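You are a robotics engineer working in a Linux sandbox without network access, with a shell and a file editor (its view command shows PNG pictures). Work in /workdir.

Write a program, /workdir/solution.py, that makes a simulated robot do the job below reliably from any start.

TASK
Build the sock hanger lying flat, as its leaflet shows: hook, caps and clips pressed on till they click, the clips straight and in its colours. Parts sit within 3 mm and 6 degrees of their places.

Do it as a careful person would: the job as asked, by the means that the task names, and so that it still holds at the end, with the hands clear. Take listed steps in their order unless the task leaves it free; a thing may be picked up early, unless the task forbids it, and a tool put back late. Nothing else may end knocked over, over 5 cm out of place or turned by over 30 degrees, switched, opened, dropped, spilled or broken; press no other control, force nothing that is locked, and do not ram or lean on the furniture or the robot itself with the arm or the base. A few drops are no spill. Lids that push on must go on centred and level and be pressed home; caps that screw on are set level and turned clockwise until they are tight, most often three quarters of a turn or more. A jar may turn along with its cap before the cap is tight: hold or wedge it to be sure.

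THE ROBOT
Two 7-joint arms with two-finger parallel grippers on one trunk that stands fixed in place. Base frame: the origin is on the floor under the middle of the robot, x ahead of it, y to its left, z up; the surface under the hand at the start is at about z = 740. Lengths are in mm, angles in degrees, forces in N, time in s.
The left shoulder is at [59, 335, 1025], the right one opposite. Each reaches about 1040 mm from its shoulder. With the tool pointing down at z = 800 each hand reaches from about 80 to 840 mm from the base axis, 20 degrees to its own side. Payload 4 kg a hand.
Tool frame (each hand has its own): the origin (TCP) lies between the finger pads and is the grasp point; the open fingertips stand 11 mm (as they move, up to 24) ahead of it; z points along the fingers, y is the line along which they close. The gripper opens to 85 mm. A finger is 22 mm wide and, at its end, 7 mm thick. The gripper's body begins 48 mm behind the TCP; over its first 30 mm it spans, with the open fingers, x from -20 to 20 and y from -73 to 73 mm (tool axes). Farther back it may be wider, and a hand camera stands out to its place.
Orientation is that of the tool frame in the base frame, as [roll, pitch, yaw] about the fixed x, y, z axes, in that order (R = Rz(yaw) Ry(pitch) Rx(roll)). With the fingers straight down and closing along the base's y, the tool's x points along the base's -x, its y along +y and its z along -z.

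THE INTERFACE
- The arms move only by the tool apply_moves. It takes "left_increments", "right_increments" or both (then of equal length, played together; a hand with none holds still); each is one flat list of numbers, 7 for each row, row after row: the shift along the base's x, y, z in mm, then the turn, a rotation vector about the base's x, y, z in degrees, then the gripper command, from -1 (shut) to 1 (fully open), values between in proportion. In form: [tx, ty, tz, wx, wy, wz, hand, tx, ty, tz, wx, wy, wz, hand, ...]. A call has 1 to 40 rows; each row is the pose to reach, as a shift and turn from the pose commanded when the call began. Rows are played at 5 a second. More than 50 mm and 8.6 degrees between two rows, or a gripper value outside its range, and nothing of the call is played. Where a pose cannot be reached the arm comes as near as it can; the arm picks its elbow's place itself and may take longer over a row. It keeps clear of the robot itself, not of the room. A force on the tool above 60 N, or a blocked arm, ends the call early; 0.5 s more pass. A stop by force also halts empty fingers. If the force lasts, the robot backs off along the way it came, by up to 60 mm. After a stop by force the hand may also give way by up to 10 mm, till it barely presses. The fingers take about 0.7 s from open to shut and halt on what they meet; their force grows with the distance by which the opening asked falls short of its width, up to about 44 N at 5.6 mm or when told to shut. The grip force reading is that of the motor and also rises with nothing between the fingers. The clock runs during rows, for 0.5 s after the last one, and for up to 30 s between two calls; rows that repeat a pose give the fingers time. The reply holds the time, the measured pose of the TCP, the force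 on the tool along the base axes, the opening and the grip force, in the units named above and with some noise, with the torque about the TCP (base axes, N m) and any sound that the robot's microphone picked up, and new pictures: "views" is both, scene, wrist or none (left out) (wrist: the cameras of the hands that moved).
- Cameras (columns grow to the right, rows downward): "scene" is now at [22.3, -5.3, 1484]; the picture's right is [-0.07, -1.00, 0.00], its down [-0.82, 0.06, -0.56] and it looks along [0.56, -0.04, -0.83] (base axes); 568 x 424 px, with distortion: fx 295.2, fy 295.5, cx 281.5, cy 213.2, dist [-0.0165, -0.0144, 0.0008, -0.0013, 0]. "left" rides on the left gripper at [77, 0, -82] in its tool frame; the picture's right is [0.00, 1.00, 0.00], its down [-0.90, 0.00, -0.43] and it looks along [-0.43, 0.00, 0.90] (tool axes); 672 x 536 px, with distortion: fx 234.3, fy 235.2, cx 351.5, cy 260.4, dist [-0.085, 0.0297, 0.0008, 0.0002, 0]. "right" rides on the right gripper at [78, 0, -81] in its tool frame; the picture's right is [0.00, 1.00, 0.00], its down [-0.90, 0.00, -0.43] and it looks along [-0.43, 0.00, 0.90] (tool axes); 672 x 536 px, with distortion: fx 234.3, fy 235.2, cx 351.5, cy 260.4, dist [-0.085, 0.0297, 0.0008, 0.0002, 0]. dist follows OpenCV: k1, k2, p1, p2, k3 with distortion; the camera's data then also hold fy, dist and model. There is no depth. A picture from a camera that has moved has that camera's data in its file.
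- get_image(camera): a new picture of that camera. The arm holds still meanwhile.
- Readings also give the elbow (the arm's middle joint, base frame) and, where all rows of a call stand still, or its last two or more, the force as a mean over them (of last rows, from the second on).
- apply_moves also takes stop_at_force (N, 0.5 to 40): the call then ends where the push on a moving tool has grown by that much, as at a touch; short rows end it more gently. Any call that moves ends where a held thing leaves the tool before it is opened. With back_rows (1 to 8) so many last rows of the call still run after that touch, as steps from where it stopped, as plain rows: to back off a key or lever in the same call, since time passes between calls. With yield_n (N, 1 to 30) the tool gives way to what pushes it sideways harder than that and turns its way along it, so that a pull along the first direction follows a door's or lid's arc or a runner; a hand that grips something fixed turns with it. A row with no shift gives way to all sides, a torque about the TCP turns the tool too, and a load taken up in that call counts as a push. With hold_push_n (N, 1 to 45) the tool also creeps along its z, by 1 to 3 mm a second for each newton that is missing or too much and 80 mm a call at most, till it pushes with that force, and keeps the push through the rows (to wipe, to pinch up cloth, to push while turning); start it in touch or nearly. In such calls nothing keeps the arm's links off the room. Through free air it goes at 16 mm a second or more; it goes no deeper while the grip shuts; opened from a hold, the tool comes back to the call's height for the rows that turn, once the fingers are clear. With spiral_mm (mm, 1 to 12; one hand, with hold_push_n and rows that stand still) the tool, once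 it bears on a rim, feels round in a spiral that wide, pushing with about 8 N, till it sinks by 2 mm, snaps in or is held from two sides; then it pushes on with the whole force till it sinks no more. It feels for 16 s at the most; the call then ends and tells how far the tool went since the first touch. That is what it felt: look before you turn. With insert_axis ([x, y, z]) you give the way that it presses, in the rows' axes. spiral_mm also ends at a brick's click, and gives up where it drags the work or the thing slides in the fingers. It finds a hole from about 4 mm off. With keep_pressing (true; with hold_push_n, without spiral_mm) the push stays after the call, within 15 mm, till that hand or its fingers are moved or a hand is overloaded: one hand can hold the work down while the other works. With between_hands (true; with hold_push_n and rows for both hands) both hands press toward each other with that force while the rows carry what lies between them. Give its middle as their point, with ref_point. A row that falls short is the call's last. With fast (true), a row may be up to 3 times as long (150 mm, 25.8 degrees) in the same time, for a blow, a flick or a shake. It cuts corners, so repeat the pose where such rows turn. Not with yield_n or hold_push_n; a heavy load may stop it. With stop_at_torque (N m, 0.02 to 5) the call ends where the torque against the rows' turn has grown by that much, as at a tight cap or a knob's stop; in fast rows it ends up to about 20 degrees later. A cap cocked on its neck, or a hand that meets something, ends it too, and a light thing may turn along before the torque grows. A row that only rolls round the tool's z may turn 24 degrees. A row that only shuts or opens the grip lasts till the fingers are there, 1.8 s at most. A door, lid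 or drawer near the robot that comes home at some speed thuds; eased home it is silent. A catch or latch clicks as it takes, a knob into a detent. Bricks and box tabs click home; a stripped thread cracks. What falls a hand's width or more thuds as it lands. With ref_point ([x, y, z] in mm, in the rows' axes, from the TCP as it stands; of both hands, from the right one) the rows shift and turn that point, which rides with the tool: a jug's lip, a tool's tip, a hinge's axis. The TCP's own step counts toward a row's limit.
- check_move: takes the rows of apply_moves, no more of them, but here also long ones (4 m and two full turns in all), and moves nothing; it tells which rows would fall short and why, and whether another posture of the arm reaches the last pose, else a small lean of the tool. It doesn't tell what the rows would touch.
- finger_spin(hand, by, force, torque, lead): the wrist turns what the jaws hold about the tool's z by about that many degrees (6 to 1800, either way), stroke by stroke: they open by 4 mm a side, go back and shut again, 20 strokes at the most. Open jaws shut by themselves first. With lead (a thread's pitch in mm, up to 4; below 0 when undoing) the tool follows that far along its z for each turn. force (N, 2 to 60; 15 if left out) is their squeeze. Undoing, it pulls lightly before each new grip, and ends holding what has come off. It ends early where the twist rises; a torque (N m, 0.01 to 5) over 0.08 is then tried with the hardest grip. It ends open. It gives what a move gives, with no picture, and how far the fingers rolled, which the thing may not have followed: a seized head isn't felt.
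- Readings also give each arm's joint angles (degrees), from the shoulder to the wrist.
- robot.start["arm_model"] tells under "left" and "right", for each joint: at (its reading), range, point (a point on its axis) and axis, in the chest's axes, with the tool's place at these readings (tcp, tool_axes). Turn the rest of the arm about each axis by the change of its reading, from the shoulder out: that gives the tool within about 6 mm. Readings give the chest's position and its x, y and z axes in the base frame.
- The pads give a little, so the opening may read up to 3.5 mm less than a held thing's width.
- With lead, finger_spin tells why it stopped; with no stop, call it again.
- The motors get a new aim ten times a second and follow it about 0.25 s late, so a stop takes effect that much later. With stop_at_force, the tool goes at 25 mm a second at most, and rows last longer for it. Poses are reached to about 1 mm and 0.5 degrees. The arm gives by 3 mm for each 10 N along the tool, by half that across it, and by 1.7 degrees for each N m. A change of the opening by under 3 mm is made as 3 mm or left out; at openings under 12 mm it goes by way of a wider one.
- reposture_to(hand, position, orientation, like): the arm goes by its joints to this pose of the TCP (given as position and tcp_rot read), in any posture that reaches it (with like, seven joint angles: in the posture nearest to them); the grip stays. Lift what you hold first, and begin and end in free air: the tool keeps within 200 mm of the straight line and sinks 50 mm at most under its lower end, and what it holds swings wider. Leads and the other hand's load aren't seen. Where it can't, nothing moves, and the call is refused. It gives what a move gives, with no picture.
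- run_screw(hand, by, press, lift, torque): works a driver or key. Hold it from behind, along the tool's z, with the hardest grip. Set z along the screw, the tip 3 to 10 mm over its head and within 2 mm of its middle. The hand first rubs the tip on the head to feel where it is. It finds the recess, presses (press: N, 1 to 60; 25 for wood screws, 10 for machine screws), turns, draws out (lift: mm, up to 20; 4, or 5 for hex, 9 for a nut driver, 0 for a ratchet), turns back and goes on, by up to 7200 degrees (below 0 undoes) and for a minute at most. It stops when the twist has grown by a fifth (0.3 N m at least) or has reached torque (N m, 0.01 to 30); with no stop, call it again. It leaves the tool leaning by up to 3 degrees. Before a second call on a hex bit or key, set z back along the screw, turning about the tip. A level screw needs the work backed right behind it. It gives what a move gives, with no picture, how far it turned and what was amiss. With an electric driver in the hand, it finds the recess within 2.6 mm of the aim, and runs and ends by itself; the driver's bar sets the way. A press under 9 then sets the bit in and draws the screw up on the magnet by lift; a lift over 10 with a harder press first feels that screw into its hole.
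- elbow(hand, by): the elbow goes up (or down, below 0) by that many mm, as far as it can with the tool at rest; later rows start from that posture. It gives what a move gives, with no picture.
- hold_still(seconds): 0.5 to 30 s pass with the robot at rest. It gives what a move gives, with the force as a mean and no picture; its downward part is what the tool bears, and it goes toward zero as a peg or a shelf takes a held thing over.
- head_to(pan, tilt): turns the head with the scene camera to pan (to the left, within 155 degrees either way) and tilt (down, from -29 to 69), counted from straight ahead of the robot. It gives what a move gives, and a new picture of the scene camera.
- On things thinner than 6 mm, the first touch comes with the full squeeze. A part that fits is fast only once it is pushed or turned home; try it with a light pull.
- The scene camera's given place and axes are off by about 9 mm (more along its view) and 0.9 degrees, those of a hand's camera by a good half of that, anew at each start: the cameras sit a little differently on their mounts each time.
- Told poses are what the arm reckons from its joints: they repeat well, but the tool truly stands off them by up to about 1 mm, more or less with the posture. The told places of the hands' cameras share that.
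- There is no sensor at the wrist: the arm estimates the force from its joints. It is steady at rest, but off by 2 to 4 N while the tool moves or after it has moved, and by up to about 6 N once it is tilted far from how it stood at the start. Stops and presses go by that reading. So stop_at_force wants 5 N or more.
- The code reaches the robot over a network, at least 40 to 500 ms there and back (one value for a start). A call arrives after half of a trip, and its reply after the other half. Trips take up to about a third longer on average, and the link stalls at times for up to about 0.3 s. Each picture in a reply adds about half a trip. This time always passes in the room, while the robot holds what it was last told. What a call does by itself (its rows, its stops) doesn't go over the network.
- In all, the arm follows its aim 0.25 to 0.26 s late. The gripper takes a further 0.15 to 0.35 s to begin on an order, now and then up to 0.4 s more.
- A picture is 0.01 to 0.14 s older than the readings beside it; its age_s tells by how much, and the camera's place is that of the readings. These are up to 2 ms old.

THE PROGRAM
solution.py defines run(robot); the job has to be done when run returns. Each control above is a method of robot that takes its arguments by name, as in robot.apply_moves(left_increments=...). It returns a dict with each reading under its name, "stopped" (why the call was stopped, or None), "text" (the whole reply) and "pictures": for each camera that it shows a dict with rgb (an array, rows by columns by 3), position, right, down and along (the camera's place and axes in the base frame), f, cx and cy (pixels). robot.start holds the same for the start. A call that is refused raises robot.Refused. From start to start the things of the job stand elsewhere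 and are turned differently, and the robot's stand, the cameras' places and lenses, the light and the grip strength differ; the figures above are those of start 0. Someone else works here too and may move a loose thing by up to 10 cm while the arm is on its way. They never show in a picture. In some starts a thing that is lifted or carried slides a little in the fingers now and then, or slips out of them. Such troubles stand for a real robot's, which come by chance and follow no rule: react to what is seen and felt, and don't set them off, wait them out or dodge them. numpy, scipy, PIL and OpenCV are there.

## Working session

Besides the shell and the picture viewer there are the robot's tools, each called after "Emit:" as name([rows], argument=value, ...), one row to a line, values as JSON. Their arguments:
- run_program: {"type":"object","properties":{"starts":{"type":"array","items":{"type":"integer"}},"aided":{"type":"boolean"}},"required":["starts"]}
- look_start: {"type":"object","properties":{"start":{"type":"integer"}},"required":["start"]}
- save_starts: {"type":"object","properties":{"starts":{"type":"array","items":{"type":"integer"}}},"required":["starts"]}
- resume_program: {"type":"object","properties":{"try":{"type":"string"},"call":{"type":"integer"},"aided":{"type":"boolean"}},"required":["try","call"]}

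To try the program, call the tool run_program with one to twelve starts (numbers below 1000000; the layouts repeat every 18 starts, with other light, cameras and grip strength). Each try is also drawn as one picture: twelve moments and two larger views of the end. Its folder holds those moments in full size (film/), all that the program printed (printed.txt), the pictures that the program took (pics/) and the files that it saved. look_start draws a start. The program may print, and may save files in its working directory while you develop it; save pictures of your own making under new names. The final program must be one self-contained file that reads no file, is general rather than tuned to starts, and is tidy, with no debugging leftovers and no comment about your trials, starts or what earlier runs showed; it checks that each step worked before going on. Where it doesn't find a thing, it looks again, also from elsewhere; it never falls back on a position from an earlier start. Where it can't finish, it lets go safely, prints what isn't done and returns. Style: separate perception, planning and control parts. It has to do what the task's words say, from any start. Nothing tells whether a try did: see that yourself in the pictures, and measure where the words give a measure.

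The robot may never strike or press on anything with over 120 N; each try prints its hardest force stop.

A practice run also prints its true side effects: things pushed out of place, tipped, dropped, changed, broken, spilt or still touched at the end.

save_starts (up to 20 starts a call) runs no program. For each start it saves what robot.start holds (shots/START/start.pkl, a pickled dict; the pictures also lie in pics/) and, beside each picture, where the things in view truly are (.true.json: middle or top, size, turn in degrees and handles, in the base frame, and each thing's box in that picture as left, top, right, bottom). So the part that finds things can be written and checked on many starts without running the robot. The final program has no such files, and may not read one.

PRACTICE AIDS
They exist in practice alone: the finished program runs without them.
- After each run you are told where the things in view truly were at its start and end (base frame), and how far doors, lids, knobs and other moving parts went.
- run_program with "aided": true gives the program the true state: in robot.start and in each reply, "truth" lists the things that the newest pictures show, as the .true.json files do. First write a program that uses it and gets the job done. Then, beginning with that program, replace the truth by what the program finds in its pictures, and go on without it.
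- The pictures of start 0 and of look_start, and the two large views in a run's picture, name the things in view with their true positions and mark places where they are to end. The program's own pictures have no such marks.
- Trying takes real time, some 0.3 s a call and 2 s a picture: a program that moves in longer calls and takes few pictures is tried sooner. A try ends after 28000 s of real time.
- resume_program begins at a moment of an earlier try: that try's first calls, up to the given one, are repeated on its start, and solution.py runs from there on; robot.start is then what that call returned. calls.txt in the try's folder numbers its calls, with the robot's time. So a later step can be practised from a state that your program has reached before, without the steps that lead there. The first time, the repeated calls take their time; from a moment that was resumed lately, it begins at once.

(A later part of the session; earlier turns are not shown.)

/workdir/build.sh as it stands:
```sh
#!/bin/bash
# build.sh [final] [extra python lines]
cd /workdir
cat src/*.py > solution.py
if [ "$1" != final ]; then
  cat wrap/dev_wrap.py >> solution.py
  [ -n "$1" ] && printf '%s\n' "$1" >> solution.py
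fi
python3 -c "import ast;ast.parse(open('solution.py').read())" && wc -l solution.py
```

```bash
cd /workdir && cat src/00_head.py src/60_arm.py src/64_handler.py src/70_job.py
```

```text
"""Builds the sock hanger that the leaflet shows, with the two hand cameras as the only eyes.

Lengths are in mm, angles in degrees, forces in N. A pose is a 4 x 4 matrix.
"""
import itertools
from contextlib import suppress
from dataclasses import dataclass, field, replace
from functools import cached_property, lru_cache

import cv2
import numpy as np
from scipy.spatial import ConvexHull, cKDTree
from scipy.spatial.transform import Rotation


# ======================================================================================
# Geometry
# ======================================================================================

SIDES = ('left', 'right')
UP = np.array([0.0, 0.0, 1.0])


def shift(x=0.0, y=0.0, z=0.0):
    pose = np.eye(4)
    pose[:3, 3] = x, y, z
    return pose


def turn(x=0.0, y=0.0, z=0.0):
    """The pose that turns by a rotation vector."""
    pose = np.eye(4)
    pose[:3, :3] = cv2.Rodrigues(np.radians([x, y, z]).astype(float))[0]
    return pose


def rotation_vector(pose):
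    return Rotation.from_matrix(pose[:3, :3]).as_rotvec(degrees=True)


def inverse(pose):
    return np.linalg.inv(pose)


def apply(pose, points):
    return np.asarray(points, float) @ pose[:3, :3].T + pose[:3, 3]


def place_of(pose):
    return pose[:3, 3].copy()


def at_height(pose, z):
    return shift(z=z - pose[2, 3]) @ pose


def turned_about(pose, point, vector):
    return shift(*point) @ turn(*vector) @ shift(*-np.asarray(point)) @ pose


def halfway(first, second):
    middle = (place_of(first) + place_of(second)) / 2
    return turned_about(shift(*middle - place_of(first)) @ first, middle, rotation_vector(second @ inverse(first)) / 2)


def heading(pose):
    """The turn of a pose about the vertical, whatever its tilt."""
    return np.degrees(np.arctan2(pose[1, 0] - pose[0, 1], pose[0, 0] + pose[1, 1]))


def slope(pose):
    """How far a pose's z leans from the vertical."""
    return np.degrees(np.arccos(np.clip(pose[2, 2], -1.0, 1.0)))


def wrap(angle):
    return (angle + 180.0) % 360.0 - 180.0


def distance(a, b):
    """The level distance between two poses."""
    return float(np.hypot(*(a[:2, 3] - b[:2, 3])))


DOWN = turn(x=180)


def tool_axes(yaw=0.0, pitch=0.0, roll=0.0):
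    """Fingers down, the camera toward yaw; pitch leans the fingertips toward the camera's side."""
    return turn(z=yaw) @ turn(y=-pitch) @ turn(x=roll) @ DOWN


class Trouble(Exception):
    """A step did not go as planned."""


# ======================================================================================
# Control: one arm
# ======================================================================================

PRESS_FORCES, TOUCH_FORCE, LET_UP_FORCE = (32, 45), 8, 2


class Arm:
    """Moves one arm, and keeps track of what it reads and holds."""

    def __init__(self, robot, side):
        self.robot, self.side, self.camera = robot, side, Camera()
        self.kinematics = Kinematics(robot.start, side)
        self.reach = Reach(self.kinematics, side)
        self.clicked, self.grasp = False, None
        self.read(robot.start)
        self.aim, self.opening = self.pose, FULL_OPENING

    def read(self, reply):
        self.pose = shift(*reply[self.side + '_position'])
        self.pose[:3, :3] = Rotation.from_euler('xyz', reply[self.side + '_tcp_rot'], degrees=True).as_matrix()
        self.joints = np.array(reply[self.side + '_joint angles'], float)
        self.width = reply[self.side + '_width']
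        self.clicked |= any(sound in str(reply.get('heard')) for sound in ('snap', 'click'))

    @property
    def held(self):
        """The part in the fingers, where it is now."""
        return self.grasp and replace(self.grasp.part, pose=self.pose @ self.grasp.grip)

    def look(self):
        return View(self.robot.get_image(camera=self.side)['pictures'][self.side], self.camera, self.pose, self.width)

    def play(self, poses, **options):
        """Plays poses as rows. Returns why the arm stopped early, or None."""
        grip = float(np.clip(2 * self.opening / FULL_OPENING - 1, -1, 1))
        stopped = None
        while poses and not stopped:
            rows = []
            for pose in poses[:40]:
                twist = rotation_vector(pose @ inverse(self.aim))
                if rows and np.linalg.norm(twist) > 165:
                    break
                rows.append([*(pose[:3, 3] - self.aim[:3, 3]), *twist, grip])
            reply = self.robot.apply_moves(**{self.side + '_increments': np.ravel(rows).tolist()}, **options)
            self.read(reply)
            self.aim, poses = poses[len(rows) - 1], poses[len(rows):]
            stopped = reply['stopped'] or ('out of reach' if 'out of reach' in reply['text'] else None)
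        # The next rows count from here, which makes up for the arm's steady lag but not for its scatter.
        self.aim = self.pose if stopped or 'hold_push_n' in options else halfway(self.aim, self.pose)
        return stopped

    def rows(self, goals, row_shift=ROW_SHIFT):
        """Poses through the goals; the arm dwells at each, so that it cuts no corner."""
        poses, joints = [self.aim], self.joints
        for goal in goals:
            leg = self.kinematics.path(joints, poses[-1], goal, row_shift)
            poses += leg + [goal] * (1 if goal is goals[-1] else 2)
            for pose in leg if goal is not goals[-1] else ():
                followed = self.kinematics.follow(joints, pose)
                joints = joints if followed is None else followed
        return poses[1:]

    def check(self, stopped):
        if self.grasp and not self.grasp.holds(self.width):
            raise Trouble(f'the {self.grasp.part.name} has slipped out of the fingers')
        if stopped:
            raise Trouble(f'the {self.side} arm was stopped: {stopped}')

    def move(self, *goals, row_shift=ROW_SHIFT):
        """Goes straight through the goals in free air."""
        self.check(self.play(self.rows(goals, row_shift)))

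    def reposture(self, pose, joints):
        angles = Rotation.from_matrix(pose[:3, :3]).as_euler('xyz', degrees=True)
        self.read(self.robot.reposture_to(hand=self.side, position=pose[:3, 3].tolist(), orientation=angles.tolist(),
                                          like=joints.tolist()))
        self.aim = self.pose

    def try_going(self, *goals, then=()):
        """Goes to the goals by a way that leaves the arm able to go on. Returns whether there is one."""
        load = apply(self.grasp.grip, HULLS[self.grasp.part.kind][::4]) if self.grasp else np.zeros((0, 3))
        route = self.reach.route(self.joints, list(goals), list(then), load)
        for posture, leg in route or ():
            if posture is not None:
                self.reposture(self.pose, posture)
            self.move(*leg)
        return route is not None

    def go(self, *goals, then=()):
        if not self.try_going(*goals, then=then):
            raise Trouble(f'the {self.side} arm finds no way')

    def untangle(self):
        """Goes to the neutral pose; from a posture that leaves no way with room to spare, by the shortest one."""
        try:
            self.go(self.reach.neutral)
        except Trouble:
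            self.play(self.rows([self.reach.neutral], 15))
            self.reposture(self.reach.neutral, self.reach.postures[0])

    def raised(self, pose, level):
        """A pose, lifted till the hand and its load are clear of all that lies on the board."""
        points = hand_points(0, FULL_OPENING)
        if self.grasp:
            points = np.vstack([points, apply(self.grasp.grip, HULLS[self.grasp.part.kind])])
        return shift(z=max(0.0, level + CARRY_HEIGHT - apply(pose, points)[:, 2].min())) @ pose

    def set_opening(self, opening):
        self.opening = opening
        self.play([self.aim])

    def settle(self, goal):
        """Goes to a near pose, and once more from a little higher if it wasn't reached closely."""
        self.move(goal, row_shift=12)
        if distance(self.pose, goal) > 0.6:
            self.move(shift(z=4) @ goal, goal)

    def lower(self, goal, row_shift):
        """Goes toward a goal till something is touched. Returns how far above the goal the hand stays."""
        stopped = self.play(self.rows([goal], row_shift), stop_at_force=TOUCH_FORCE)
        self.check(None if stopped and 'force' in stopped else stopped)
        return self.pose[2, 3] - goal[2, 3]

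    def press(self, point):
        """Pushes straight down at a point that the hand is touching, harder till it clicks, and lets up.

        The arm bends aside under the load, so it is led against that bend: else it would drag the work along.
        Where it bends far, it counts as blocked at the end of a push and lets up by itself.
        """
        travel, twist = self.kinematics.give(self.joints, point - place_of(self.pose))
        axis, load = travel / np.linalg.norm(travel), TOUCH_FORCE / 2
        for force in (*PRESS_FORCES, LET_UP_FORCE):
            if force == load or self.clicked and force > load:
                continue
            rows = np.arange(max(8, (force - load) // 4)) + 1
            turns = np.outer(np.minimum(2 * rows / len(rows), 1), twist * (force - load) / -axis[2])
            poses = [turned_about(self.aim, place_of(self.aim), vector) for vector in turns]
            stopped = self.play(poses, hold_push_n=force, insert_axis=axis.tolist())
            if stopped and 'blocked' not in stopped:
                return
            load = LET_UP_FORCE if stopped else force


class Arms:
    """The two arms: one works while the other is parked."""

    def __init__(self, robot):
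        self.both = {side: Arm(robot, side) for side in SIDES}
        self.working = self.both['right']

    def __iter__(self):
        """The working arm, then the other."""
        return iter(sorted(self.both.values(), key=lambda arm: arm is not self.working))

    def set_room(self, **changes):
        for arm in self:
            arm.reach.set_room(**changes)

    def park(self):
        self.working.go(self.working.reach.parking)

    def use(self, side):
        if side != self.working.side:
            self.park()
            self.working = self.both[side]
        return self.working


# ======================================================================================
# Control: handling the parts
# ======================================================================================

PIN_DEPTH = 8.0  # how far a part goes down its pin


class Handler:
    """Picks parts up, lays them down, mounts and straightens them with the working arm."""

    def __init__(self, arms, scene):
        self.arms, self.scene = arms, scene

    @property
    def arm(self):
        return self.arms.working

    def rise(self):
        self.arm.move(self.arm.raised(self.arm.pose, self.scene.level), row_shift=15)

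    def check_load(self, view):
        """Sees how the held part really lies in the fingers. Returns whether that is plain."""
        arm = self.arm
        part = find_held(view, arm.held)
        if part.score > 0.45:
            arm.grasp.grip = inverse(arm.pose) @ part.pose
        return part.score > 0.45

    def grip(self, grasp):
        """Comes down round a part and shuts the fingers on it."""
        arm, part, above = self.arm, grasp.part, shift(z=24 + grasp.sink) @ grasp.tool
        arm.opening = grasp.opening
        arm.go(arm.raised(above, self.scene.level), above, then=[grasp.tool])
        short = arm.lower(shift(z=grasp.sink) @ grasp.tool, 4)
        if short > 2:  # the force reading errs in motion, so a touch counts only if it comes again
            arm.move(shift(z=4) @ arm.pose)
            short = arm.lower(shift(z=grasp.sink) @ grasp.tool, 2)
        if short < 2 and grasp.sink > 0.5:
            arm.set_opening(grasp.width + SNUG_GAP)
            short = arm.lower(grasp.tool, 2) / 2
        if short > 2:
            raise Trouble(f'the fingers met something at the {part.name}')
        arm.set_opening(0)
        if not grasp.holds(arm.width) or arm.width > grasp.opening - 2:
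            raise Trouble(f'the fingers missed the {part.name}')

    def pick(self, grasp):
        arm, scene, part = self.arm, self.scene, grasp.part
        part.misses, part.tried = part.misses + 1, (*part.tried, grasp.tool)
        self.grip(grasp)
        missed_by = inverse(grasp.tool) @ arm.pose
        grasp.grip = shift(0, missed_by[1, 3], 0) @ inverse(missed_by) @ grasp.grip
        if part.kind not in FACES and scene.relief(scene.built()).crowds(part):
            self.ease_off_work(grasp)
        arm.grasp = grasp
        scene.take(part)
        arm.move(shift(z=8) @ arm.pose, arm.raised(arm.pose, scene.level), row_shift=20)

    def ease_off_work(self, grasp):
        """Lifts a part that lies by the hanger a little, and puts it back if the hanger comes along."""
        arm, scene, part, start = self.arm, self.scene, grasp.part, self.arm.pose
        arm.move(shift(z=20) @ start, row_shift=5)
        if scene.work_lies_still(arm.look(), replace(part, pose=arm.pose @ grasp.grip)):
            return
        arm.lower(start, 3)
        self.let_go()
        if part.slot:  # it was pressed home, though not heard
            scene.fill(part.slot, part)
        raise Trouble(f'the {part.name} is caught on the hanger')

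    def nudge(self, plan):
        """Slides a part along under the shut fingertips."""
        arm, part, above = self.arm, plan.part, shift(z=14) @ plan.tool
        part.nudges, part.misses, self.scene.fresh = part.nudges + 1, 0, []
        arm.opening = 0
        arm.go(arm.raised(above, self.scene.level), above, then=[plan.tool])
        if arm.lower(shift(z=-12) @ plan.tool, 2) > 1:
            arm.play(arm.rows([arm.pose, shift(*plan.stroke) @ arm.pose], 4), hold_push_n=TOUCH_FORCE)
            part.pose = shift(*plan.stroke) @ part.pose
        self.rise()

    def move_work(self, plan):
        """Lifts the hanger off whatever lies within it, and sets it down elsewhere."""
        arm, scene, lift = self.arm, self.scene, shift(z=REMOVAL_HEIGHT)
        start, goal = plan.grasp.tool, plan.motion @ plan.grasp.tool
        arm.go(lift @ start, then=[start, lift @ start, lift @ goal, goal])
        self.grip(plan.grasp)
        arm.move(lift @ start, lift @ goal, shift(z=20) @ goal, row_shift=12)
        arm.lower(goal, 3)
        for rail in scene.rails:
            rail.pose = plan.motion @ rail.pose
        for part in scene.loose:
            part.misses = part.nudges = part.failures = 0
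        self.let_go()

    def let_go(self, gap=RELEASE_GAP):
        """Opens the fingers a little, and draws them back and up; one that lies under the part slides out level."""
        arm = self.arm
        arm.set_opening(arm.width + gap)
        arm.grasp = None
        backward = -arm.pose[:3, 2]
        if lies_sideways(arm.pose):
            goals = [shift(z=2.5) @ arm.pose, shift(*26 * backward[:2], 4) @ arm.pose]
< truncated lines 369-385 >
...e(apply(landed, CLOUDS[part.kind])).min() < 3:
            raise Trouble(f'something lies where the {part.name} was to go')
        tool = let_go_at(grasp, target, scene.level) @ inverse(grasp.grip)
        arm.move(shift(z=22) @ tool)
        arm.lower(shift(z=-5 * lies_sideways(tool)) @ tool, 4)
        part.pose, part.rest = handling.landing(part.kind, arm.held.pose, scene.level), handling.rest
        part.doubted = False
        scene.loose.append(part)
        scene.fresh, scene.passed_on = [], part
        self.let_go(handling.gap)

    def thread(self, start, goal, tries):
        """Lowers an eye from just above its pin to well down it. Returns whether it went on."""
        arm, search = self.arm, PinSearch()
        for _ in range(tries):
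            offset = shift(*search.next_offset())
            arm.settle(offset @ start)
            if arm.lower(offset @ goal, 1.5) < 0.62 * (start[2, 3] - goal[2, 3] - 3):
                return True
            search.missed(place_of(arm.pose) - place_of(start))
            arm.move(shift(z=start[2, 3] - arm.pose[2, 3] + 1) @ arm.pose)
        return False

    def thread_link(self, slot, tries):
        """Tilts the link onto the bar's pin first, then draws the bar along till the frame's pin fits too."""
        arm, scene = self.arm, self.scene
        seat, tool = scene.place(slot), inverse(arm.grasp.grip)
        pin = apply(scene.bar.pose, [0, slot.seat[1, 3], END_PIN_TOP])
        tilted = turn(z=heading(seat)) @ turn(y=-5) @ shift(RAIL_SPACING / 2)
        start, goal = (shift(*pin + height * UP) @ tilted @ tool for height in (3, -5.5))
        arm.move(shift(z=6) @ start, row_shift=20)
        if not self.thread(start, goal, tries):
            return False
        pin = apply(seat, [-RAIL_SPACING / 2, 0, pin[2] - seat[2, 3] - 5.5])
        if not self.thread(shift(*pin) @ tilted @ tool, shift(z=0.5) @ seat @ tool, 2 * tries):
            return False
        arm.lower(at_height(arm.pose, (seat @ tool)[2, 3]), 1.5)
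        return True

    def bring_onto_pin(self, slot):
        """Holds the part beside its pin, sees where both are, and threads it."""
        arm, scene, intended = self.arm, self.scene, self.arm.grasp.grip
        rails = [scene.frame, scene.bar] if slot.kind == 'link' else [scene.rail(slot.base)]
        for tries in (3, 5, 8):
            hover = hover_pose(slot, scene.place(slot)) @ inverse(arm.grasp.grip)
            arm.go(arm.raised(hover, scene.level), hover, then=[scene.place(slot) @ inverse(arm.grasp.grip)])
            view = arm.look()
            if not self.check_load(view) or slope(inverse(intended) @ arm.grasp.grip) > MOST_SAG[slot.kind]:
                raise Trouble(f'the part for {slot.name} is held badly')
            if min([scene.track(view, rail, arm.held) for rail in rails]) < 0.5:
                raise Trouble('the work has moved')
            seat = scene.place(slot) @ inverse(arm.grasp.grip)
            lowest = shift(z=4 if slot.kind == 'hook' else 0) @ seat
            if headroom(scene.obstacles(None), lowest, hand_points(arm.width, arm.width + RELEASE_GAP, -1)) < 0:
                raise Trouble(f'the fingers have no room at {slot.name}')
            if slot.kind == 'link':
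                done = self.thread_link(slot, tries)
            else:
                arm.move(at_height(seat, hover[2, 3]), row_shift=20)
                done = self.thread(shift(z=PIN_DEPTH + 3) @ seat, seat, tries)
            if done:
                return
            self.rise()
        raise Trouble(f"the pin for {slot.name} wasn't found")

    def look_at_seat(self, slot):
        """A picture of the part under the hand, and how that lies in its place: None if it isn't seen there."""
        self.arm.set_opening(FULL_OPENING)
        view = self.arm.look()
        if self.scene.track(view, self.scene.rail(slot.base)) < 0.5:
            raise Trouble('the work has moved')
        return view, self.scene.seat_error(view, slot)

    def hover_over(self, slot, holds):
        """Brings either hand over a part. Returns the first of the holds that it can take from there."""
        scene = self.scene
        relief = scene.relief([part for part in scene.others(None) if part.slot is not slot])
        for hold, arm in itertools.product(holds, self.arms):
            tool, straight = scene.swung(slot) @ hold.tool, scene.place(slot) @ hold.tool
            if headroom(relief, tool, hand_points(hold.opening, hold.opening, 1)) > 0 and arm.reach.allows(tool, 30):
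                if self.arms.use(arm.side).try_going(arm.raised(tool, scene.level), then=[tool, straight]):
                    return hold
        raise Trouble(f'neither hand gets at {slot.name}')

    def press_with_fingertips(self, slot):
        """Presses a part that sits on its pin with the shut fingertips. It swivels only till then."""
        while True:
            hold = self.hover_over(slot, pressing_holds(slot.kind))
            error = self.look_at_seat(slot)[1]
            if error is None or np.hypot(*error[:2, 3]) > 3:
                raise Trouble(f"the part for {slot.name} isn't on its pin")
            if slot.kind == 'cap' or abs(slot.askew) < STRAIGHT[slot.kind] or slot.turns >= MOST_TURNS:
                break
            self.straighten(slot)
        arm, place = self.arm, self.scene.swung(slot)
        arm.clicked = False
        arm.set_opening(0)
        arm.settle(shift(z=12) @ place @ hold.tool)
        if arm.lower(shift(z=-3) @ place @ hold.tool, 1.5) < 7:
            arm.press(apply(place, hold.point))

    def straighten(self, slot):
        """Grips a part that sits on its pin as it lies, and turns it straight."""
        scene, slot.turns = self.scene, slot.turns + 1
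        hold = self.hover_over(slot, squaring_holds(slot.kind))
        self.look_at_seat(slot)
        arm, tool = self.arm, scene.swung(slot) @ hold.tool
        arm.set_opening(hold.opening)
        arm.settle(shift(z=18) @ tool)
        if arm.lower(tool, 3) > 2:
            raise Trouble(f'the fingers met something at {slot.name}')
        arm.set_opening(0)
        arm.move(at_height(scene.place(slot) @ hold.tool, arm.pose[2, 3]), row_shift=3)
        slot.askew = 0.0
        if slot.kind == 'link':
            scene.bar.pose = scene.place(scene.slot_of('bar'))
        self.let_go()

    def press_home(self, part):
        """Presses a part that sits on its pin till it clicks, and checks it."""
        slot, part.presses = part.slot, part.presses + 1
        self.press_with_fingertips(slot)
        if not self.arm.clicked:
            raise Trouble(f"{slot.name} didn't click")
        self.scene.fill(slot, part)
        self.rise()
        self.look_at_seat(slot)

    def mount(self, slot):
        """Brings the held part onto its pin, presses it home and checks it."""
        arm, scene, part = self.arm, self.scene, self.arm.grasp.part
        arm.clicked = False
        self.bring_onto_pin(slot)
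        if slot.kind in ('cap', 'clip'):
            arm.lower(at_height(arm.pose, (scene.place(slot) @ inverse(arm.grasp.grip))[2, 3] - 2), 1.5)
            arm.press((place_of(scene.place(slot)) + place_of(arm.pose)) / 2)
        part.pose, part.slot, slot.askew = scene.place(slot), slot, 0.0
        scene.loose.append(part)
        if arm.clicked:
            scene.fill(slot, part)
        self.let_go()
        if slot.kind == 'link':
            view, error = self.look_at_seat(slot)
            if not scene.lies_on_pins(view, slot, error):
                raise Trouble(f"{slot.name} doesn't lie on its pins")
            scene.fill(slot, part)
        elif slot.filled:
            self.look_at_seat(slot)
        else:
            self.press_home(part)

    def free_hand(self):
        """After trouble: lifts the hand clear, and finds out whether it still holds its part."""
        arm, scene = self.arm, self.scene
        if arm.grasp:
            arm.set_opening(0)
        if arm.grasp and not arm.grasp.holds(arm.width):
            scene.loose += [scene.frame] * (arm.grasp.part is scene.frame)
            arm.grasp = None
        if not arm.grasp and arm.opening == 0 and arm.width > 2:
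            arm.set_opening(arm.width + RELEASE_GAP)
        with suppress(Trouble):
            self.rise()

    def set_down(self):
        """Lowers whatever is held till it touches, and lets it go."""
        arm = self.arm
        if arm.grasp:
            underside = apply(arm.held.pose, HULLS[arm.held.kind])[:, 2].min()
            arm.lower(shift(z=self.scene.level - BOARD_THICKNESS - underside) @ arm.pose, 4)
            self.let_go()


# ======================================================================================
# Control: the job
# ======================================================================================

MOST_TROUBLES, MOST_STEPS, MOST_INSPECTIONS = 25, 250, 6
BUILDING_SLACK = 4.0  # till the hanger is complete, its links may lie so many times more askew


class Builder:
    """Looks, plans and acts, one part at a time, till the hanger is built."""

    def __init__(self, robot, arms, scout):
        self.refusal, self.arms, self.scout, self.scene = robot.Refused, arms, scout, scout.scene
        self.planner = Planner(self.scene, {arm.side: arm.reach for arm in arms})
        self.handler = Handler(arms, self.scene)
        self.part = None  # the one being dealt with
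        self.errors, self.inspections = None, 0  # how the parts of the built hanger lay when last seen

    def search(self, slots):
        names = {f'{slot.colour} {slot.kind}' for slot in slots}
        known = [part for part in self.scene.loose if part.name in names]
        for part in known:
            part.failures, part.misses = part.failures + 1, 0
        if not self.scout.search([part.middle for part in known],
                                 lambda: self.planner.next_plan(slots, self.arms.working.side)):
            raise Trouble(f'no {" or ".join(sorted(names))} can be found and taken')

    def advance(self, slots):
        """Takes one step toward filling the slots."""
        scene, planner = self.scene, self.planner
        for part in scene.loose:
            if part.kind == slots[0].kind and part.kind in FACES and planner.in_place(part):
                self.part = part
                return scene.fill(slots[0], part) if part in scene.fresh else self.scout.look_at(part, part.yaw + 90)
        plan = planner.next_plan(slots, self.arms.working.side)
        if plan is None:
            return self.search(slots)
        if isinstance(plan, Removal):
            return self.move_work()
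        link = planner.link_to_turn(BUILDING_SLACK)
        if link and isinstance(plan, Plan) and plan.slot:
            return self.square(link)
        self.part = plan.part
        if plan.side != self.arms.working.side or self.part not in scene.fresh:
            self.arms.use(plan.side)
            return self.scout.look_at(self.part, heading(plan.tool @ DOWN))
        if isinstance(plan, Nudge):
            return self.handler.nudge(plan)
        self.handler.pick(plan.grasp)
        return self.handler.mount(plan.slot) if plan.slot else self.handler.lay_down(plan.target)

    def move_work(self):
        """Takes the hanger to its new site, if a fresh look shows that to be clear."""
        self.scout.review()
        self.scout.review_site(self.planner.site)
        plan = self.planner.make_room(both_sides(self.arms.working.side))
        if isinstance(plan, Removal):
            self.planner.site = None
            self.arms.use(plan.side)
            self.handler.move_work(plan)
            self.scout.review()

    def square(self, link):
        self.handler.straighten(link)
        self.scout.review()

    def touch_up(self):
        """Inspects the built hanger and squares it if need be. Returns whether nothing more is to be done."""
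        self.errors = self.scout.inspect()
        link = self.planner.link_to_turn(1 + 0.25 * self.inspections)
        self.inspections += 1
        if link is None or self.inspections >= MOST_INSPECTIONS:
            return True
        self.square(link)
        return False

    def recover(self, attempt):
        """After trouble: lays down what is held, and looks again at all that may have changed."""
        scene, arm = self.scene, self.arms.working
        below = np.r_[arm.pose[:2, 3], scene.level]
        self.handler.free_hand()
        if attempt > 1:
            arm.untangle()
        if attempt > 3:
            self.handler.set_down()
        if arm.grasp:
            self.handler.lay_down(self.planner.resting_place(arm.grasp, arm.side))
        self.scout.review()
        self.arms.use(arm.side)
        self.scout.look_around(below, 230, 170)
        scene.fresh = []

    def step(self):
        """Does the next thing. Returns whether the job is finished."""
        self.part = self.planner.part_to_press()
        if self.part:
            self.handler.press_home(self.part)
            return False
        for rail in self.planner.strayed_rails():
            self.scene.loosen(rail)
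        slots = self.scene.next_slots()
        if not slots:
            return self.touch_up()
        self.advance(slots)
        return False

    def build(self):
        troubles, in_a_row = 0, 0
        for _ in range(MOST_STEPS):
            try:
                if in_a_row:
                    self.recover(in_a_row)
                    in_a_row = 0
                if self.step():
                    return
            except (Trouble, self.refusal) as trouble:
                troubles, in_a_row = troubles + 1, in_a_row + 1
                print(f'Trouble: {trouble}')
                if troubles > MOST_TROUBLES:
                    raise Trouble('too much went wrong') from trouble
                if self.part:
                    self.part.failures += 1
                    self.part.doubted = bool(self.arms.working.grasp) or self.part.failures > 1
                    self.part = None
        raise Trouble('the job makes no headway')

    def undone(self):
        if self.scene.next_slots():
            return [slot.name for slot in self.scene.slots if not slot.filled]
        if self.errors is None:
            return ['the final check']
        return [f'the straight seat of {slot.name}' for slot, error in self.errors.items() if not sits_well(error)]


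def run(robot):
    arms = Arms(robot)
    scout = Scout(arms)
    try:
        scout.explore()
    except (Trouble, robot.Refused) as trouble:
        print(f'Stopped: {trouble}\nNot done: the whole hanger')
        return
    builder = Builder(robot, arms, scout)
    for stage in (builder.build, builder.handler.set_down, builder.handler.free_hand, arms.park):
        try:
            stage()
        except (Trouble, robot.Refused) as trouble:
            print(f'Stopped: {trouble}')
    undone = builder.undone()
    print('Not done: ' + ', '.join(undone) if undone else 'The sock hanger is built.')
```

```bash
cd /workdir && ./build.sh final && awk 'length>120' solution.py | wc -l && cp solution.py final_v2.py && cp -r src src_bak5 && cat src/30_scene.py && sed -n 100,125p src/64_handler.py
```

```text
2777 solution.py
0


# ======================================================================================
# Perception: what is known of the scene
# ======================================================================================

class Scene:
    """Where the board, the leaflet, the loose parts and the growing hanger are."""

    def __init__(self, board, rim, frame):
        self.board, self.rim, self.leaflet = board, rim, None
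        self.frame, self.bar = Part('frame', 'white', frame), None
        self.loose, self.steps = [self.frame], []
        self.fresh = []  # the loose parts that the last picture showed closely
        self.passed_on = None  # the part that was laid down last

    @property
    def level(self):
        return self.board[2, 3]

    @property
    def slots(self):
        return [slot for step in self.steps for slot in step]

    def missing(self, kind):
        return [slot for slot in self.slots if slot.kind == kind and not slot.filled]

    def lacks(self, kind, colour=None):
        return not self.steps or any(colour in (None, slot.colour) for slot in self.missing(kind))

    def next_slots(self):
        """The empty slots of the first step that isn't finished."""
        return next((empty for step in self.steps if (empty := [slot for slot in step if not slot.filled])), [])

    @property
    def linked(self):
        return len(self.missing('link')) < len(END_PINS)

    def slot_of(self, kind):
        return next(slot for slot in self.slots if slot.kind == kind)

    def rail(self, kind):
        return {'frame': self.frame, 'bar': self.bar}.get(kind)

    @property
    def rails(self):
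        """The frame and the bar, once they have been put in their places."""
        return [self.rail(slot.kind) for slot in self.slots if slot.kind in FACES and slot.filled]

    def place(self, slot):
        return (self.board if slot.base == 'board' else self.rail(slot.base).pose) @ slot.seat

    def offset(self, rail):
        """How the frame or the bar lies in the axes of its place."""
        return inverse(self.place(self.slot_of(rail.kind))) @ rail.pose

    def askew(self, slot):
        """By how much a mounted part has swung about its pin. A link shows it by where the bar is."""
        if slot.kind != 'link' or not slot.filled:
            return slot.askew
        x, y, _ = apply(inverse(self.frame.pose) @ self.bar.pose, [0, slot.seat[1, 3], 0])
        return np.degrees(np.arctan2(slot.seat[1, 3] - y, -x))

    def swung(self, slot):
        """The pose in which a slot's part really lies."""
        pin = [RAIL_SPACING / 2 if slot.kind == 'link' else 0, 0, 0]
        return self.place(slot) @ turned_about(np.eye(4), pin, self.askew(slot) * UP)

    def built(self):
        return [self.rail(slot.kind) or Part(slot.kind, slot.colour, self.swung(slot), slot=slot)
                for slot in self.slots if slot.filled]

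    def planned(self, site=None):
        """The parts of the finished hanger: where it is being built, or with its frame at another site."""
        poses, parts = {'board': self.board}, []
        if site is None and self.slot_of('frame').filled:
            site = self.frame.pose
        for slot in self.slots:
            poses[slot.kind] = site if slot.kind == 'frame' and site is not None else poses[slot.base] @ slot.seat
            parts.append(Part(slot.kind, slot.colour, poses[slot.kind]))
        return parts

    def relief(self, parts):
        return Relief(self.board, self.rim, parts)

    def others(self, part):
        return self.built() + [other for other in self.loose if other is not part]

    def obstacles(self, part, more=()):
        """The relief among which a part is handled; what sits on the frame goes along with that."""
        riders = [] if part is self.frame else self.built()
        return self.relief([*riders, *more, *(other for other in self.loose if other is not part)])

    def fill(self, slot, part):
        slot.filled = True
        if slot.kind == 'bar':
            self.bar = part
        if part in self.loose:
            self.loose.remove(part)

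    def loosen(self, rail):
        """Counts the frame or the bar among the loose parts again."""
        self.slot_of(rail.kind).filled, self.bar = False, None if rail is self.bar else self.bar
        self.loose.append(rail)

    def take(self, part):
        self.loose.remove(part)
        self.fresh = []
        part.handled, part.misses, part.tried, part.slot, part.presses = part.handled + 1, 0, (), None, 0

    def observe(self, view, focus, radius, held=None):
        """Brings the loose parts around a point up to date."""
        def wanted(points):
            return np.linalg.norm((points - focus)[..., :2], axis=-1) < radius

        known = self.built() + ([held] if held else [])
        relief, found = self.relief(self.built()), []
        hidden = grown(view.mask(LEAFLET_STAND, self.leaflet), 6)
        for kind, colour in [('clip', colour) for colour in CLIP_COLOURS] + [('bar', 'teal')]:
            if self.lacks(kind, colour):
                alike = [part for part in known if part.colour == colour]
                found += find_by_colour(view, relief, colour, wanted, hidden | view.silhouette(alike))
        outside = [part for part in self.loose if not wanted(part.middle)]
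        hidden |= view.silhouette([*known, *found, *outside, self.frame])
        for kind, find in (('link', find_links), ('cap', find_caps)):
            if self.lacks(kind):
                found += find(view, relief, wanted, hidden)
                hidden |= view.silhouette(found)
        for slot in self.next_slots():
            if slot.kind not in FACES and not held and wanted(place_of(self.place(slot))):
                found = self.with_threaded(view, slot, found)
        self.merge(view, focus, [part for part in found if view.share(part) > 0.8])

    def with_threaded(self, view, slot, found):
        """The parts found, amended if one sits loosely on a slot's pin: it would seem to lie on top of that."""
        place = self.place(slot)
        near = [part for part in found if part.kind == slot.kind and distance(part.pose, place) < 14]
        likely = is_capped(view, place) if slot.kind == 'cap' else any(
            part.colour == slot.colour and (part.rest == 0 or part.kind == 'link') for part in near)
        error = self.seat_error(view, slot) if likely else None
        if error is None or np.hypot(*error[:2, 3]) > 3:
            return found
        return [part for part in found if part not in near] + [Part(slot.kind, slot.colour, place @ error, slot=slot)]

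    def merge(self, view, focus, found):
        self.fresh = []
        for old in [part for part in self.loose if part is not self.frame]:
            near = [new for new in found if new.name == old.name and np.linalg.norm(new.middle - old.middle) < 30]
            close = np.linalg.norm((old.middle - focus)[:2]) < 50
            if near:
                new = min(near, key=lambda new: np.linalg.norm(new.middle - old.middle))
                found.remove(new)
                laid_on_side = old.kind == 'cap' and old.handled and old.rest == new.rest == 1
                if laid_on_side and abs(wrap(new.yaw - old.yaw)) > 90:  # its two ends look alike from the side
                    new.pose = turned_about(new.pose, new.middle, 180 * UP)
                old.pose, old.rest, old.score, old.slot = new.pose, new.rest, new.score, new.slot
                self.fresh += [old] * bool(close)
            elif close and view.share(old) > 0.8:
                self.loose.remove(old)
        self.loose += found

    def track(self, view, rail, held=None):
        """Follows the frame or the bar as it shifts a little. Returns how well it was seen."""
        load = view.silhouette([held] if held else [], 3)
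        hidden = load | view.silhouette([part for part in self.others(rail) if part is not rail], 3)
        targets = [(view, FACES[rail.kind], FACE_COLOURS[rail.kind], hidden)]
        linked = [slot.seat[1, 3] for slot in self.slots if slot.kind == 'link' and slot.filled]
        for slot in self.slots:
            if slot.kind == 'cap' and slot.base == rail.kind and slot.seat[1, 3] in linked:
                shape, colour = (SHAPES['cap'], 'black') if slot.filled else (BARE_PIN, rail.colour)
                targets.append((view, [apply(slot.seat, solid) for solid in shape], colour, load))
        below = apply(inverse(rail.pose), place_of(view.pose))[1]
        pose, found = fit(targets, rail.pose, rail.pose @ shift(0, below), [3, 3, 1, 0, 0, 1.5], [8, 5, 3, 2, 2])
        if found > 0.5:
            rail.pose = at_height(pose, self.level)
            self.draw_along(self.bar if rail is self.frame else self.frame)
        return found

    def draw_along(self, rail):
        """Keeps the frame or the bar as far from the other as the links do."""
        if not self.lacks('link'):
            stretch = distance(self.frame.pose, self.bar.pose) - RAIL_SPACING
            rail.pose = rail.pose @ shift((stretch - np.clip(stretch, -2, 2)) * (1 if rail is self.bar else -1))

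    def work_lies_still(self, view, held=None):
        """Whether the frame and the bar lie about where they did, as far as a view shows them."""
        return all([self.track(view, rail, held) > 0.7 for rail in self.rails if view.share(rail) > 0.3])

    def seat_error(self, view, slot):
        """How a mounted part lies in the axes of its place, or None if it isn't seen there."""
        place, swivels = self.place(slot), slot.kind in ('hook', 'clip')
        spread, best, error = [1.5, 1.5, 0, 0, 0, 0 if slot.kind == 'cap' else 6], 0.4, None
        for angle in sorted(range(-63, 64, 9), key=abs) if swivels else (0,):
            start = self.swung(slot) @ turn(z=angle)
            pose, found = fit([(view, SHAPES[slot.kind], slot.colour, None)], start, start, spread, [8, 5, 3, 2, 2])
            if found > best and (angle == 0 or distance(pose, place) < 3):
                best, error = found + 0.05, inverse(place) @ pose
            if best > 0.7:
                break
        if swivels and error is not None:
            slot.askew = heading(error)
        return error

    def lies_on_pins(self, view, slot, error):
        """Whether a link lies in its place, with the bar's pin standing up through its eye."""
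        if error is None or np.hypot(*error[:2, 3]) > 3.5 or abs(heading(error)) > 4:
            return False
        pin = apply(self.place(slot) @ error, [[[-RAIL_SPACING / 2, 0, z] for z in range(7, 13)]])
        return sample(view.matte('teal'), view.pixels(pin)).mean() > 0.5

    def locate_work(self, view):
        """Finds the frame and the bar anew in a view from high up. Returns whether they were found."""
        if self.track(view, self.frame) < 0.7:
            pose = find_rail([view], self.board, 'frame', 'white')
            if pose is None:
                return False
            self.frame.pose = pose
        if self.bar and self.track(view, self.bar) < 0.7:
            if not self.linked:
                self.loosen(self.bar)
            else:
                pose = find_rail([view], self.board, 'bar', 'teal', heading(self.frame.pose) + np.arange(-30, 31, 2))
                self.bar.pose = self.bar.pose if pose is None else pose
        return all(self.track(view, rail) > 0.6 for rail in (self.frame, self.bar) if rail)
        arm = self.arm
        arm.set_opening(arm.width + gap)
        arm.grasp = None
        backward = -arm.pose[:3, 2]
        if lies_sideways(arm.pose):
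            goals = [shift(z=2.5) @ arm.pose, shift(*26 * backward[:2], 4) @ arm.pose]
        else:
            goals = [shift(*22 * backward if backward[2] < 0.85 else 14 * UP) @ arm.pose]
        arm.move(*goals, arm.raised(goals[-1], self.scene.level), row_shift=15)

    def lay_down(self, target):
        """Carries the held part to a pose on the board and lets it go there."""
        arm, scene, grasp = self.arm, self.scene, self.arm.grasp
        part, handling, tool = grasp.part, grasp.handling, target @ inverse(grasp.grip)
        over, landed = arm.raised(tool, scene.level), handling.landing(part.kind, target, scene.level)
        if over[2, 3] > arm.pose[2, 3] + 12:
            arm.try_going(at_height(arm.pose, over[2, 3]))
        arm.go(over, then=[tool])
        view = arm.look()
        self.check_load(view)
        part.pose = arm.held.pose
        scene.observe(view, apply(landed, MIDDLES[part.kind]), 100, arm.held)
        if scene.obstacles(part).space(apply(landed, CLOUDS[part.kind])).min() < 3:
            raise Trouble(f'something lies where the {part.name} was to go')
        tool = let_go_at(grasp, target, scene.level) @ inverse(grasp.grip)
        arm.move(shift(z=22) @ tool)
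```

Emit:
run_program(starts=[104,88,89,91,92,93])

```text
start 104: the program ran to its end; ended at 1044 s after 580 calls; force stops 0; side effects: none; picture: runs/061_start104/film.png
truly, at the start (base frame, mm): white hanger frame middle [715.0, -13.0, 760.0], turned -89.0 degrees; teal hanger bar middle [471.0, 79.0, 757.0], turned 84.0 degrees; grey hanger link middle [770.0, 229.0, 755.0], turned 69.0 degrees; grey hanger link middle [781.0, -423.0, 755.0], turned 123.0 degrees; teal hanger hook middle [736.0, -238.0, 756.0], turned -116.0 degrees; black press cap middle [717.0, 420.0, 755.0], turned -44.0 degrees; black press cap middle [752.0, 372.0, 755.0], turned 122.0 degrees; black press cap middle [819.0, -334.0, 755.0], turned 95.0 degrees; black press cap middle [903.0, -295.0, 746.0], turned 21.0 degrees; red hanger clip middle [549.0, 228.0, 756.0], turned 179.0 degrees; yellow hanger clip middle [518.0, -206.0, 756.0], turned -31.0 degrees; blue hanger clip middle [648.0, 124.0, 756.0], turned -9.0 degrees; blue hanger clip middle [625.0, -209.0, 756.0], turned -50.0 degrees; yellow hanger clip middle [503.0, -460.0, 755.0], turned 35.0 degrees; red hanger clip middle [515.0, 379.0, 756.0], turned 140.0 degrees; blue hanger clip middle [602.0, -119.0, 756.0], turned -135.0 degrees
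truly, at the end (base frame, mm): white hanger frame middle [732.0, -9.0, 760.0], turned -89.0 degrees; teal hanger bar middle [615.0, -12.0, 761.0], turned -89.0 degrees; grey hanger link middle [656.0, 140.0, 766.0], turned 91.0 degrees; grey hanger link middle [661.0, -160.0, 766.0], turned 91.0 degrees; teal hanger hook middle [790.0, -8.0, 756.0], turned -88.0 degrees; black press cap middle [614.0, -162.0, 770.0], turned -43.0 degrees; black press cap middle [608.0, 138.0, 770.0], turned 123.0 degrees; black press cap middle [709.0, -160.0, 770.0], turned 96.0 degrees; black press cap middle [704.0, 140.0, 770.0], turned 22.0 degrees; red hanger clip middle [670.0, 105.0, 756.0], turned -89.0 degrees; yellow hanger clip middle [671.0, 59.0, 756.0], turned -89.0 degrees; blue hanger clip middle [672.0, 13.0, 756.0], turned -89.0 degrees; blue hanger clip middle [673.0, -33.0, 756.0], turned -89.0 degrees; yellow hanger clip middle [577.0, -35.0, 756.0], turned -89.0 degrees; red hanger clip middle [576.0, 57.0, 756.0], turned -89.0 degrees; blue hanger clip middle [579.0, -127.0, 756.0], turned -90.0 degrees
Trouble: the fingers missed the teal bar
Trouble: the fingers have no room at the bar's clip 4
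The sock hanger is built.

start 88: the program ran to its end; ended at 1144 s after 592 calls; force stops 0; side effects: none; picture: runs/061_start88/film.png
truly, at the start (base frame, mm): white hanger frame middle [711.0, -111.0, 760.0], turned -90.0 degrees; teal hanger bar middle [525.0, -112.0, 760.0], turned -90.0 degrees; grey hanger link middle [819.0, 221.0, 755.0], turned -30.0 degrees; grey hanger link middle [820.0, -526.0, 755.0], turned -89.0 degrees; teal hanger hook middle [787.0, -348.0, 756.0], turned 105.0 degrees; black press cap middle [843.0, 75.0, 746.0], turned 121.0 degrees; black press cap middle [784.0, 325.0, 755.0], turned -142.0 degrees; black press cap middle [861.0, -203.0, 746.0], turned -158.0 degrees; black press cap middle [777.0, -268.0, 755.0], turned 90.0 degrees; red hanger clip middle [515.0, 240.0, 756.0], turned 119.0 degrees; yellow hanger clip middle [464.0, -193.0, 749.0], turned -82.0 degrees; blue hanger clip middle [627.0, 245.0, 756.0], turned -5.0 degrees; blue hanger clip middle [588.0, -549.0, 757.0], turned -6.0 degrees; yellow hanger clip middle [520.0, -508.0, 756.0], turned 117.0 degrees; red hanger clip middle [614.0, -15.0, 756.0], turned -176.0 degrees; blue hanger clip middle [578.0, -191.0, 756.0], turned 21.0 degrees
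truly, at the end (base frame, mm): white hanger frame middle [720.0, -113.0, 760.0], turned -90.0 degrees; teal hanger bar middle [603.0, -113.0, 761.0], turned -90.0 degrees; grey hanger link middle [646.0, 37.0, 766.0], turned -90.0 degrees; grey hanger link middle [646.0, -263.0, 766.0], turned -90.0 degrees; teal hanger hook middle [778.0, -113.0, 756.0], turned -89.0 degrees; black press cap middle [694.0, 37.0, 770.0], turned 122.0 degrees; black press cap middle [599.0, 37.0, 770.0], turned -140.0 degrees; black press cap middle [598.0, -263.0, 770.0], turned -161.0 degrees; black press cap middle [695.0, -263.0, 770.0], turned 90.0 degrees; red hanger clip middle [564.0, -44.0, 756.0], turned -90.0 degrees; yellow hanger clip middle [564.0, -136.0, 756.0], turned -90.0 degrees; blue hanger clip middle [660.0, -90.0, 756.0], turned -90.0 degrees; blue hanger clip middle [564.0, -228.0, 756.0], turned -90.0 degrees; yellow hanger clip middle [660.0, -44.0, 756.0], turned -90.0 degrees; red hanger clip middle [660.0, 2.0, 756.0], turned -90.0 degrees; blue hanger clip middle [660.0, -136.0, 756.0], turned -90.0 degrees
The sock hanger is built.

start 89: the program ran to its end; ended at 982 s after 584 calls; force stops 0; side effects: none; picture: runs/061_start89/film.png
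truly, at the start (base frame, mm): white hanger frame middle [665.0, 35.0, 760.0], turned -90.0 degrees; teal hanger bar middle [497.0, 11.0, 760.0], turned -105.0 degrees; grey hanger link middle [806.0, 415.0, 753.0], turned -106.0 degrees; grey hanger link middle [898.0, -227.0, 746.0], turned -121.0 degrees; teal hanger hook middle [725.0, -382.0, 756.0], turned 91.0 degrees; black press cap middle [769.0, 259.0, 755.0], turned -116.0 degrees; black press cap middle [804.0, 337.0, 746.0], turned -173.0 degrees; black press cap middle [707.0, -196.0, 755.0], turned -119.0 degrees; black press cap middle [799.0, -57.0, 746.0], turned -121.0 degrees; red hanger clip middle [497.0, 290.0, 756.0], turned 169.0 degrees; yellow hanger clip middle [475.0, -248.0, 756.0], turned -101.0 degrees; blue hanger clip middle [593.0, 173.0, 756.0], turned -163.0 degrees; blue hanger clip middle [580.0, -404.0, 756.0], turned 155.0 degrees; yellow hanger clip middle [419.0, -348.0, 749.0], turned -101.0 degrees; red hanger clip middle [597.0, 333.0, 756.0], turned 164.0 degrees; blue hanger clip middle [597.0, -20.0, 756.0], turned 17.0 degrees
truly, at the end (base frame, mm): white hanger frame middle [673.0, 30.0, 760.0], turned -90.0 degrees; teal hanger bar middle [556.0, 31.0, 761.0], turned -90.0 degrees; grey hanger link middle [600.0, 180.0, 766.0], turned 90.0 degrees; grey hanger link middle [599.0, -120.0, 766.0], turned -91.0 degrees; teal hanger hook middle [731.0, 31.0, 756.0], turned -89.0 degrees; black press cap middle [648.0, 180.0, 770.0], turned -116.0 degrees; black press cap middle [552.0, 181.0, 770.0], turned -173.0 degrees; black press cap middle [647.0, -120.0, 770.0], turned -119.0 degrees; black press cap middle [551.0, -119.0, 770.0], turned -121.0 degrees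; red hanger clip middle [613.0, -84.0, 756.0], turned -90.0 degrees; yellow hanger clip middle [518.0, 8.0, 756.0], turned -90.0 degrees; blue hanger clip middle [614.0, 53.0, 756.0], turned -90.0 degrees; blue hanger clip middle [517.0, -84.0, 756.0], turned -90.0 degrees; yellow hanger clip middle [518.0, 54.0, 756.0], turned -90.0 degrees; red hanger clip middle [614.0, 145.0, 756.0], turned -90.0 degrees; blue hanger clip middle [614.0, 7.0, 756.0], turned -90.0 degrees
The sock hanger is built.

start 91: the program ran to its end; ended at 996 s after 579 calls; force stops 0; side effects: none; picture: runs/061_start91/film.png
truly, at the start (base frame, mm): white hanger frame middle [700.0, 85.0, 760.0], turned -89.0 degrees; teal hanger bar middle [514.0, 83.0, 760.0], turned -89.0 degrees; grey hanger link middle [765.0, 479.0, 755.0], turned 98.0 degrees; grey hanger link middle [785.0, -315.0, 755.0], turned -178.0 degrees; teal hanger hook middle [778.0, -137.0, 756.0], turned -43.0 degrees; black press cap middle [873.0, 442.0, 746.0], turned 81.0 degrees; black press cap middle [774.0, 279.0, 755.0], turned -176.0 degrees; black press cap middle [739.0, -336.0, 755.0], turned 174.0 degrees; black press cap middle [840.0, -226.0, 746.0], turned -2.0 degrees; red hanger clip middle [611.0, 128.0, 756.0], turned -17.0 degrees; yellow hanger clip middle [629.0, -333.0, 756.0], turned -46.0 degrees; blue hanger clip middle [563.0, 283.0, 756.0], turned -159.0 degrees; blue hanger clip middle [523.0, -143.0, 756.0], turned 80.0 degrees; yellow hanger clip middle [671.0, -232.0, 756.0], turned 139.0 degrees; red hanger clip middle [509.0, 410.0, 756.0], turned -40.0 degrees; blue hanger clip middle [643.0, -141.0, 756.0], turned 69.0 degrees
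truly, at the end (base frame, mm): white hanger frame middle [708.0, 83.0, 760.0], turned -91.0 degrees; teal hanger bar middle [590.0, 85.0, 761.0], turned -91.0 degrees; grey hanger link middle [637.0, 234.0, 766.0], turned 89.0 degrees; grey hanger link middle [631.0, -65.0, 766.0], turned -91.0 degrees; teal hanger hook middle [765.0, 82.0, 756.0], turned -91.0 degrees; black press cap middle [589.0, 235.0, 770.0], turned 78.0 degrees; black press cap middle [685.0, 234.0, 770.0], turned -176.0 degrees; black press cap middle [583.0, -65.0, 770.0], turned 172.0 degrees; black press cap middle [680.0, -66.0, 770.0], turned -3.0 degrees; red hanger clip middle [551.0, 17.0, 756.0], turned -92.0 degrees; yellow hanger clip middle [552.0, 109.0, 756.0], turned -91.0 degrees; blue hanger clip middle [649.0, 107.0, 756.0], turned -91.0 degrees; blue hanger clip middle [550.0, -29.0, 756.0], turned -91.0 degrees; yellow hanger clip middle [647.0, 16.0, 756.0], turned -91.0 degrees; red hanger clip middle [553.0, 155.0, 756.0], turned -91.0 degrees; blue hanger clip middle [648.0, 61.0, 756.0], turned -91.0 degrees
The sock hanger is built.

start 92: the program ran to its end; ended at 987 s after 600 calls; force stops 0; side effects: none; picture: runs/061_start92/film.png
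truly, at the start (base frame, mm): white hanger frame middle [615.0, 35.0, 760.0], turned -90.0 degrees; teal hanger bar middle [429.0, 35.0, 760.0], turned -90.0 degrees; grey hanger link middle [711.0, 188.0, 755.0], turned -14.0 degrees; grey hanger link middle [815.0, -351.0, 746.0], turned -5.0 degrees; teal hanger hook middle [629.0, -239.0, 756.0], turned 13.0 degrees; black press cap middle [641.0, 290.0, 755.0], turned 59.0 degrees; black press cap middle [607.0, 302.0, 755.0], turned -156.0 degrees; black press cap middle [672.0, -116.0, 755.0], turned -80.0 degrees; black press cap middle [758.0, -257.0, 746.0], turned -96.0 degrees; red hanger clip middle [439.0, 369.0, 756.0], turned 169.0 degrees; yellow hanger clip middle [396.0, -184.0, 756.0], turned 110.0 degrees; blue hanger clip middle [436.0, 258.0, 756.0], turned -98.0 degrees; blue hanger clip middle [504.0, -11.0, 756.0], turned 67.0 degrees; yellow hanger clip middle [564.0, -408.0, 755.0], turned 1.0 degrees; red hanger clip middle [567.0, 484.0, 754.0], turned -129.0 degrees; blue hanger clip middle [520.0, -298.0, 756.0], turned 176.0 degrees
truly, at the end (base frame, mm): white hanger frame middle [625.0, 39.0, 760.0], turned -88.0 degrees; teal hanger bar middle [508.0, 35.0, 761.0], turned -89.0 degrees; grey hanger link middle [548.0, 187.0, 766.0], turned -88.0 degrees; grey hanger link middle [555.0, -113.0, 766.0], turned -88.0 degrees; teal hanger hook middle [683.0, 40.0, 756.0], turned -89.0 degrees; black press cap middle [596.0, 188.0, 770.0], turned 60.0 degrees; black press cap middle [500.0, 185.0, 770.0], turned -156.0 degrees; black press cap middle [604.0, -112.0, 770.0], turned -78.0 degrees; black press cap middle [507.0, -115.0, 770.0], turned -96.0 degrees; red hanger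 clip middle [468.0, 103.0, 756.0], turned -89.0 degrees; yellow hanger clip middle [564.0, 107.0, 756.0], turned -89.0 degrees; blue hanger clip middle [467.0, 149.0, 756.0], turned -89.0 degrees; blue hanger clip middle [567.0, 14.0, 756.0], turned -88.0 degrees; yellow hanger clip middle [470.0, 12.0, 756.0], turned -89.0 degrees; red hanger clip middle [471.0, -35.0, 756.0], turned -89.0 degrees; blue hanger clip middle [565.0, 60.0, 756.0], turned -88.0 degrees
Trouble: the blue clip has slipped out of the fingers
The sock hanger is built.

start 93: the program ran to its end; ended at 1124 s after 708 calls; force stops 0; side effects: none; picture: runs/061_start93/film.png
truly, at the start (base frame, mm): white hanger frame middle [666.0, 85.0, 760.0], turned -90.0 degrees; teal hanger bar middle [488.0, 124.0, 760.0], turned -89.0 degrees; grey hanger link middle [763.0, 501.0, 755.0], turned 147.0 degrees; grey hanger link middle [850.0, -178.0, 746.0], turned -66.0 degrees; teal hanger hook middle [725.0, -259.0, 756.0], turned -23.0 degrees; black press cap middle [807.0, 179.0, 746.0], turned -172.0 degrees; black press cap middle [730.0, 288.0, 755.0], turned 8.0 degrees; black press cap middle [663.0, -229.0, 755.0], turned -169.0 degrees; black press cap middle [808.0, -357.0, 746.0], turned -81.0 degrees; red hanger clip middle [457.0, 415.0, 756.0], turned -1.0 degrees; yellow hanger clip middle [546.0, 152.0, 756.0], turned 158.0 degrees; blue hanger clip middle [636.0, 312.0, 756.0], turned 123.0 degrees; blue hanger clip middle [498.0, -137.0, 756.0], turned -77.0 degrees; yellow hanger clip middle [441.0, -331.0, 756.0], turned -133.0 degrees; red hanger clip middle [580.0, 460.0, 756.0], turned -90.0 degrees; blue hanger clip middle [493.0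, -77.0, 756.0], turned 106.0 degrees
truly, at the end (base frame, mm): white hanger frame middle [677.0, 93.0, 760.0], turned -89.0 degrees; teal hanger bar middle [560.0, 91.0, 761.0], turned -89.0 degrees; grey hanger link middle [602.0, 242.0, 766.0], turned 91.0 degrees; grey hanger link middle [605.0, -58.0, 766.0], turned -90.0 degrees; teal hanger hook middle [735.0, 93.0, 756.0], turned -90.0 degrees; black press cap middle [554.0, 241.0, 770.0], turned -168.0 degrees; black press cap middle [650.0, 243.0, 770.0], turned 11.0 degrees; black press cap middle [653.0, -57.0, 770.0], turned -168.0 degrees; black press cap middle [557.0, -59.0, 770.0], turned -84.0 degrees; red hanger clip middle [619.0, -23.0, 756.0], turned -89.0 degrees; yellow hanger clip middle [618.0, 24.0, 756.0], turned -90.0 degrees; blue hanger clip middle [617.0, 115.0, 756.0], turned -89.0 degrees; blue hanger clip middle [522.0, -24.0, 756.0], turned -90.0 degrees; yellow hanger clip middle [522.0, 68.0, 756.0], turned -89.0 degrees; red hanger clip middle [616.0, 207.0, 756.0], turned -89.0 degrees; blue hanger clip middle [618.0, 69.0, 756.0], turned -89.0 degrees
Trouble: the fingers missed the grey link
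Trouble: the blue clip has slipped out of the fingers
Trouble: the blue clip has slipped out of the fingers
Trouble: the red clip has slipped out of the fingers
Trouble: the red clip has slipped out of the fingers
Trouble: the blue clip has slipped out of the fingers
The sock hanger is built.
```

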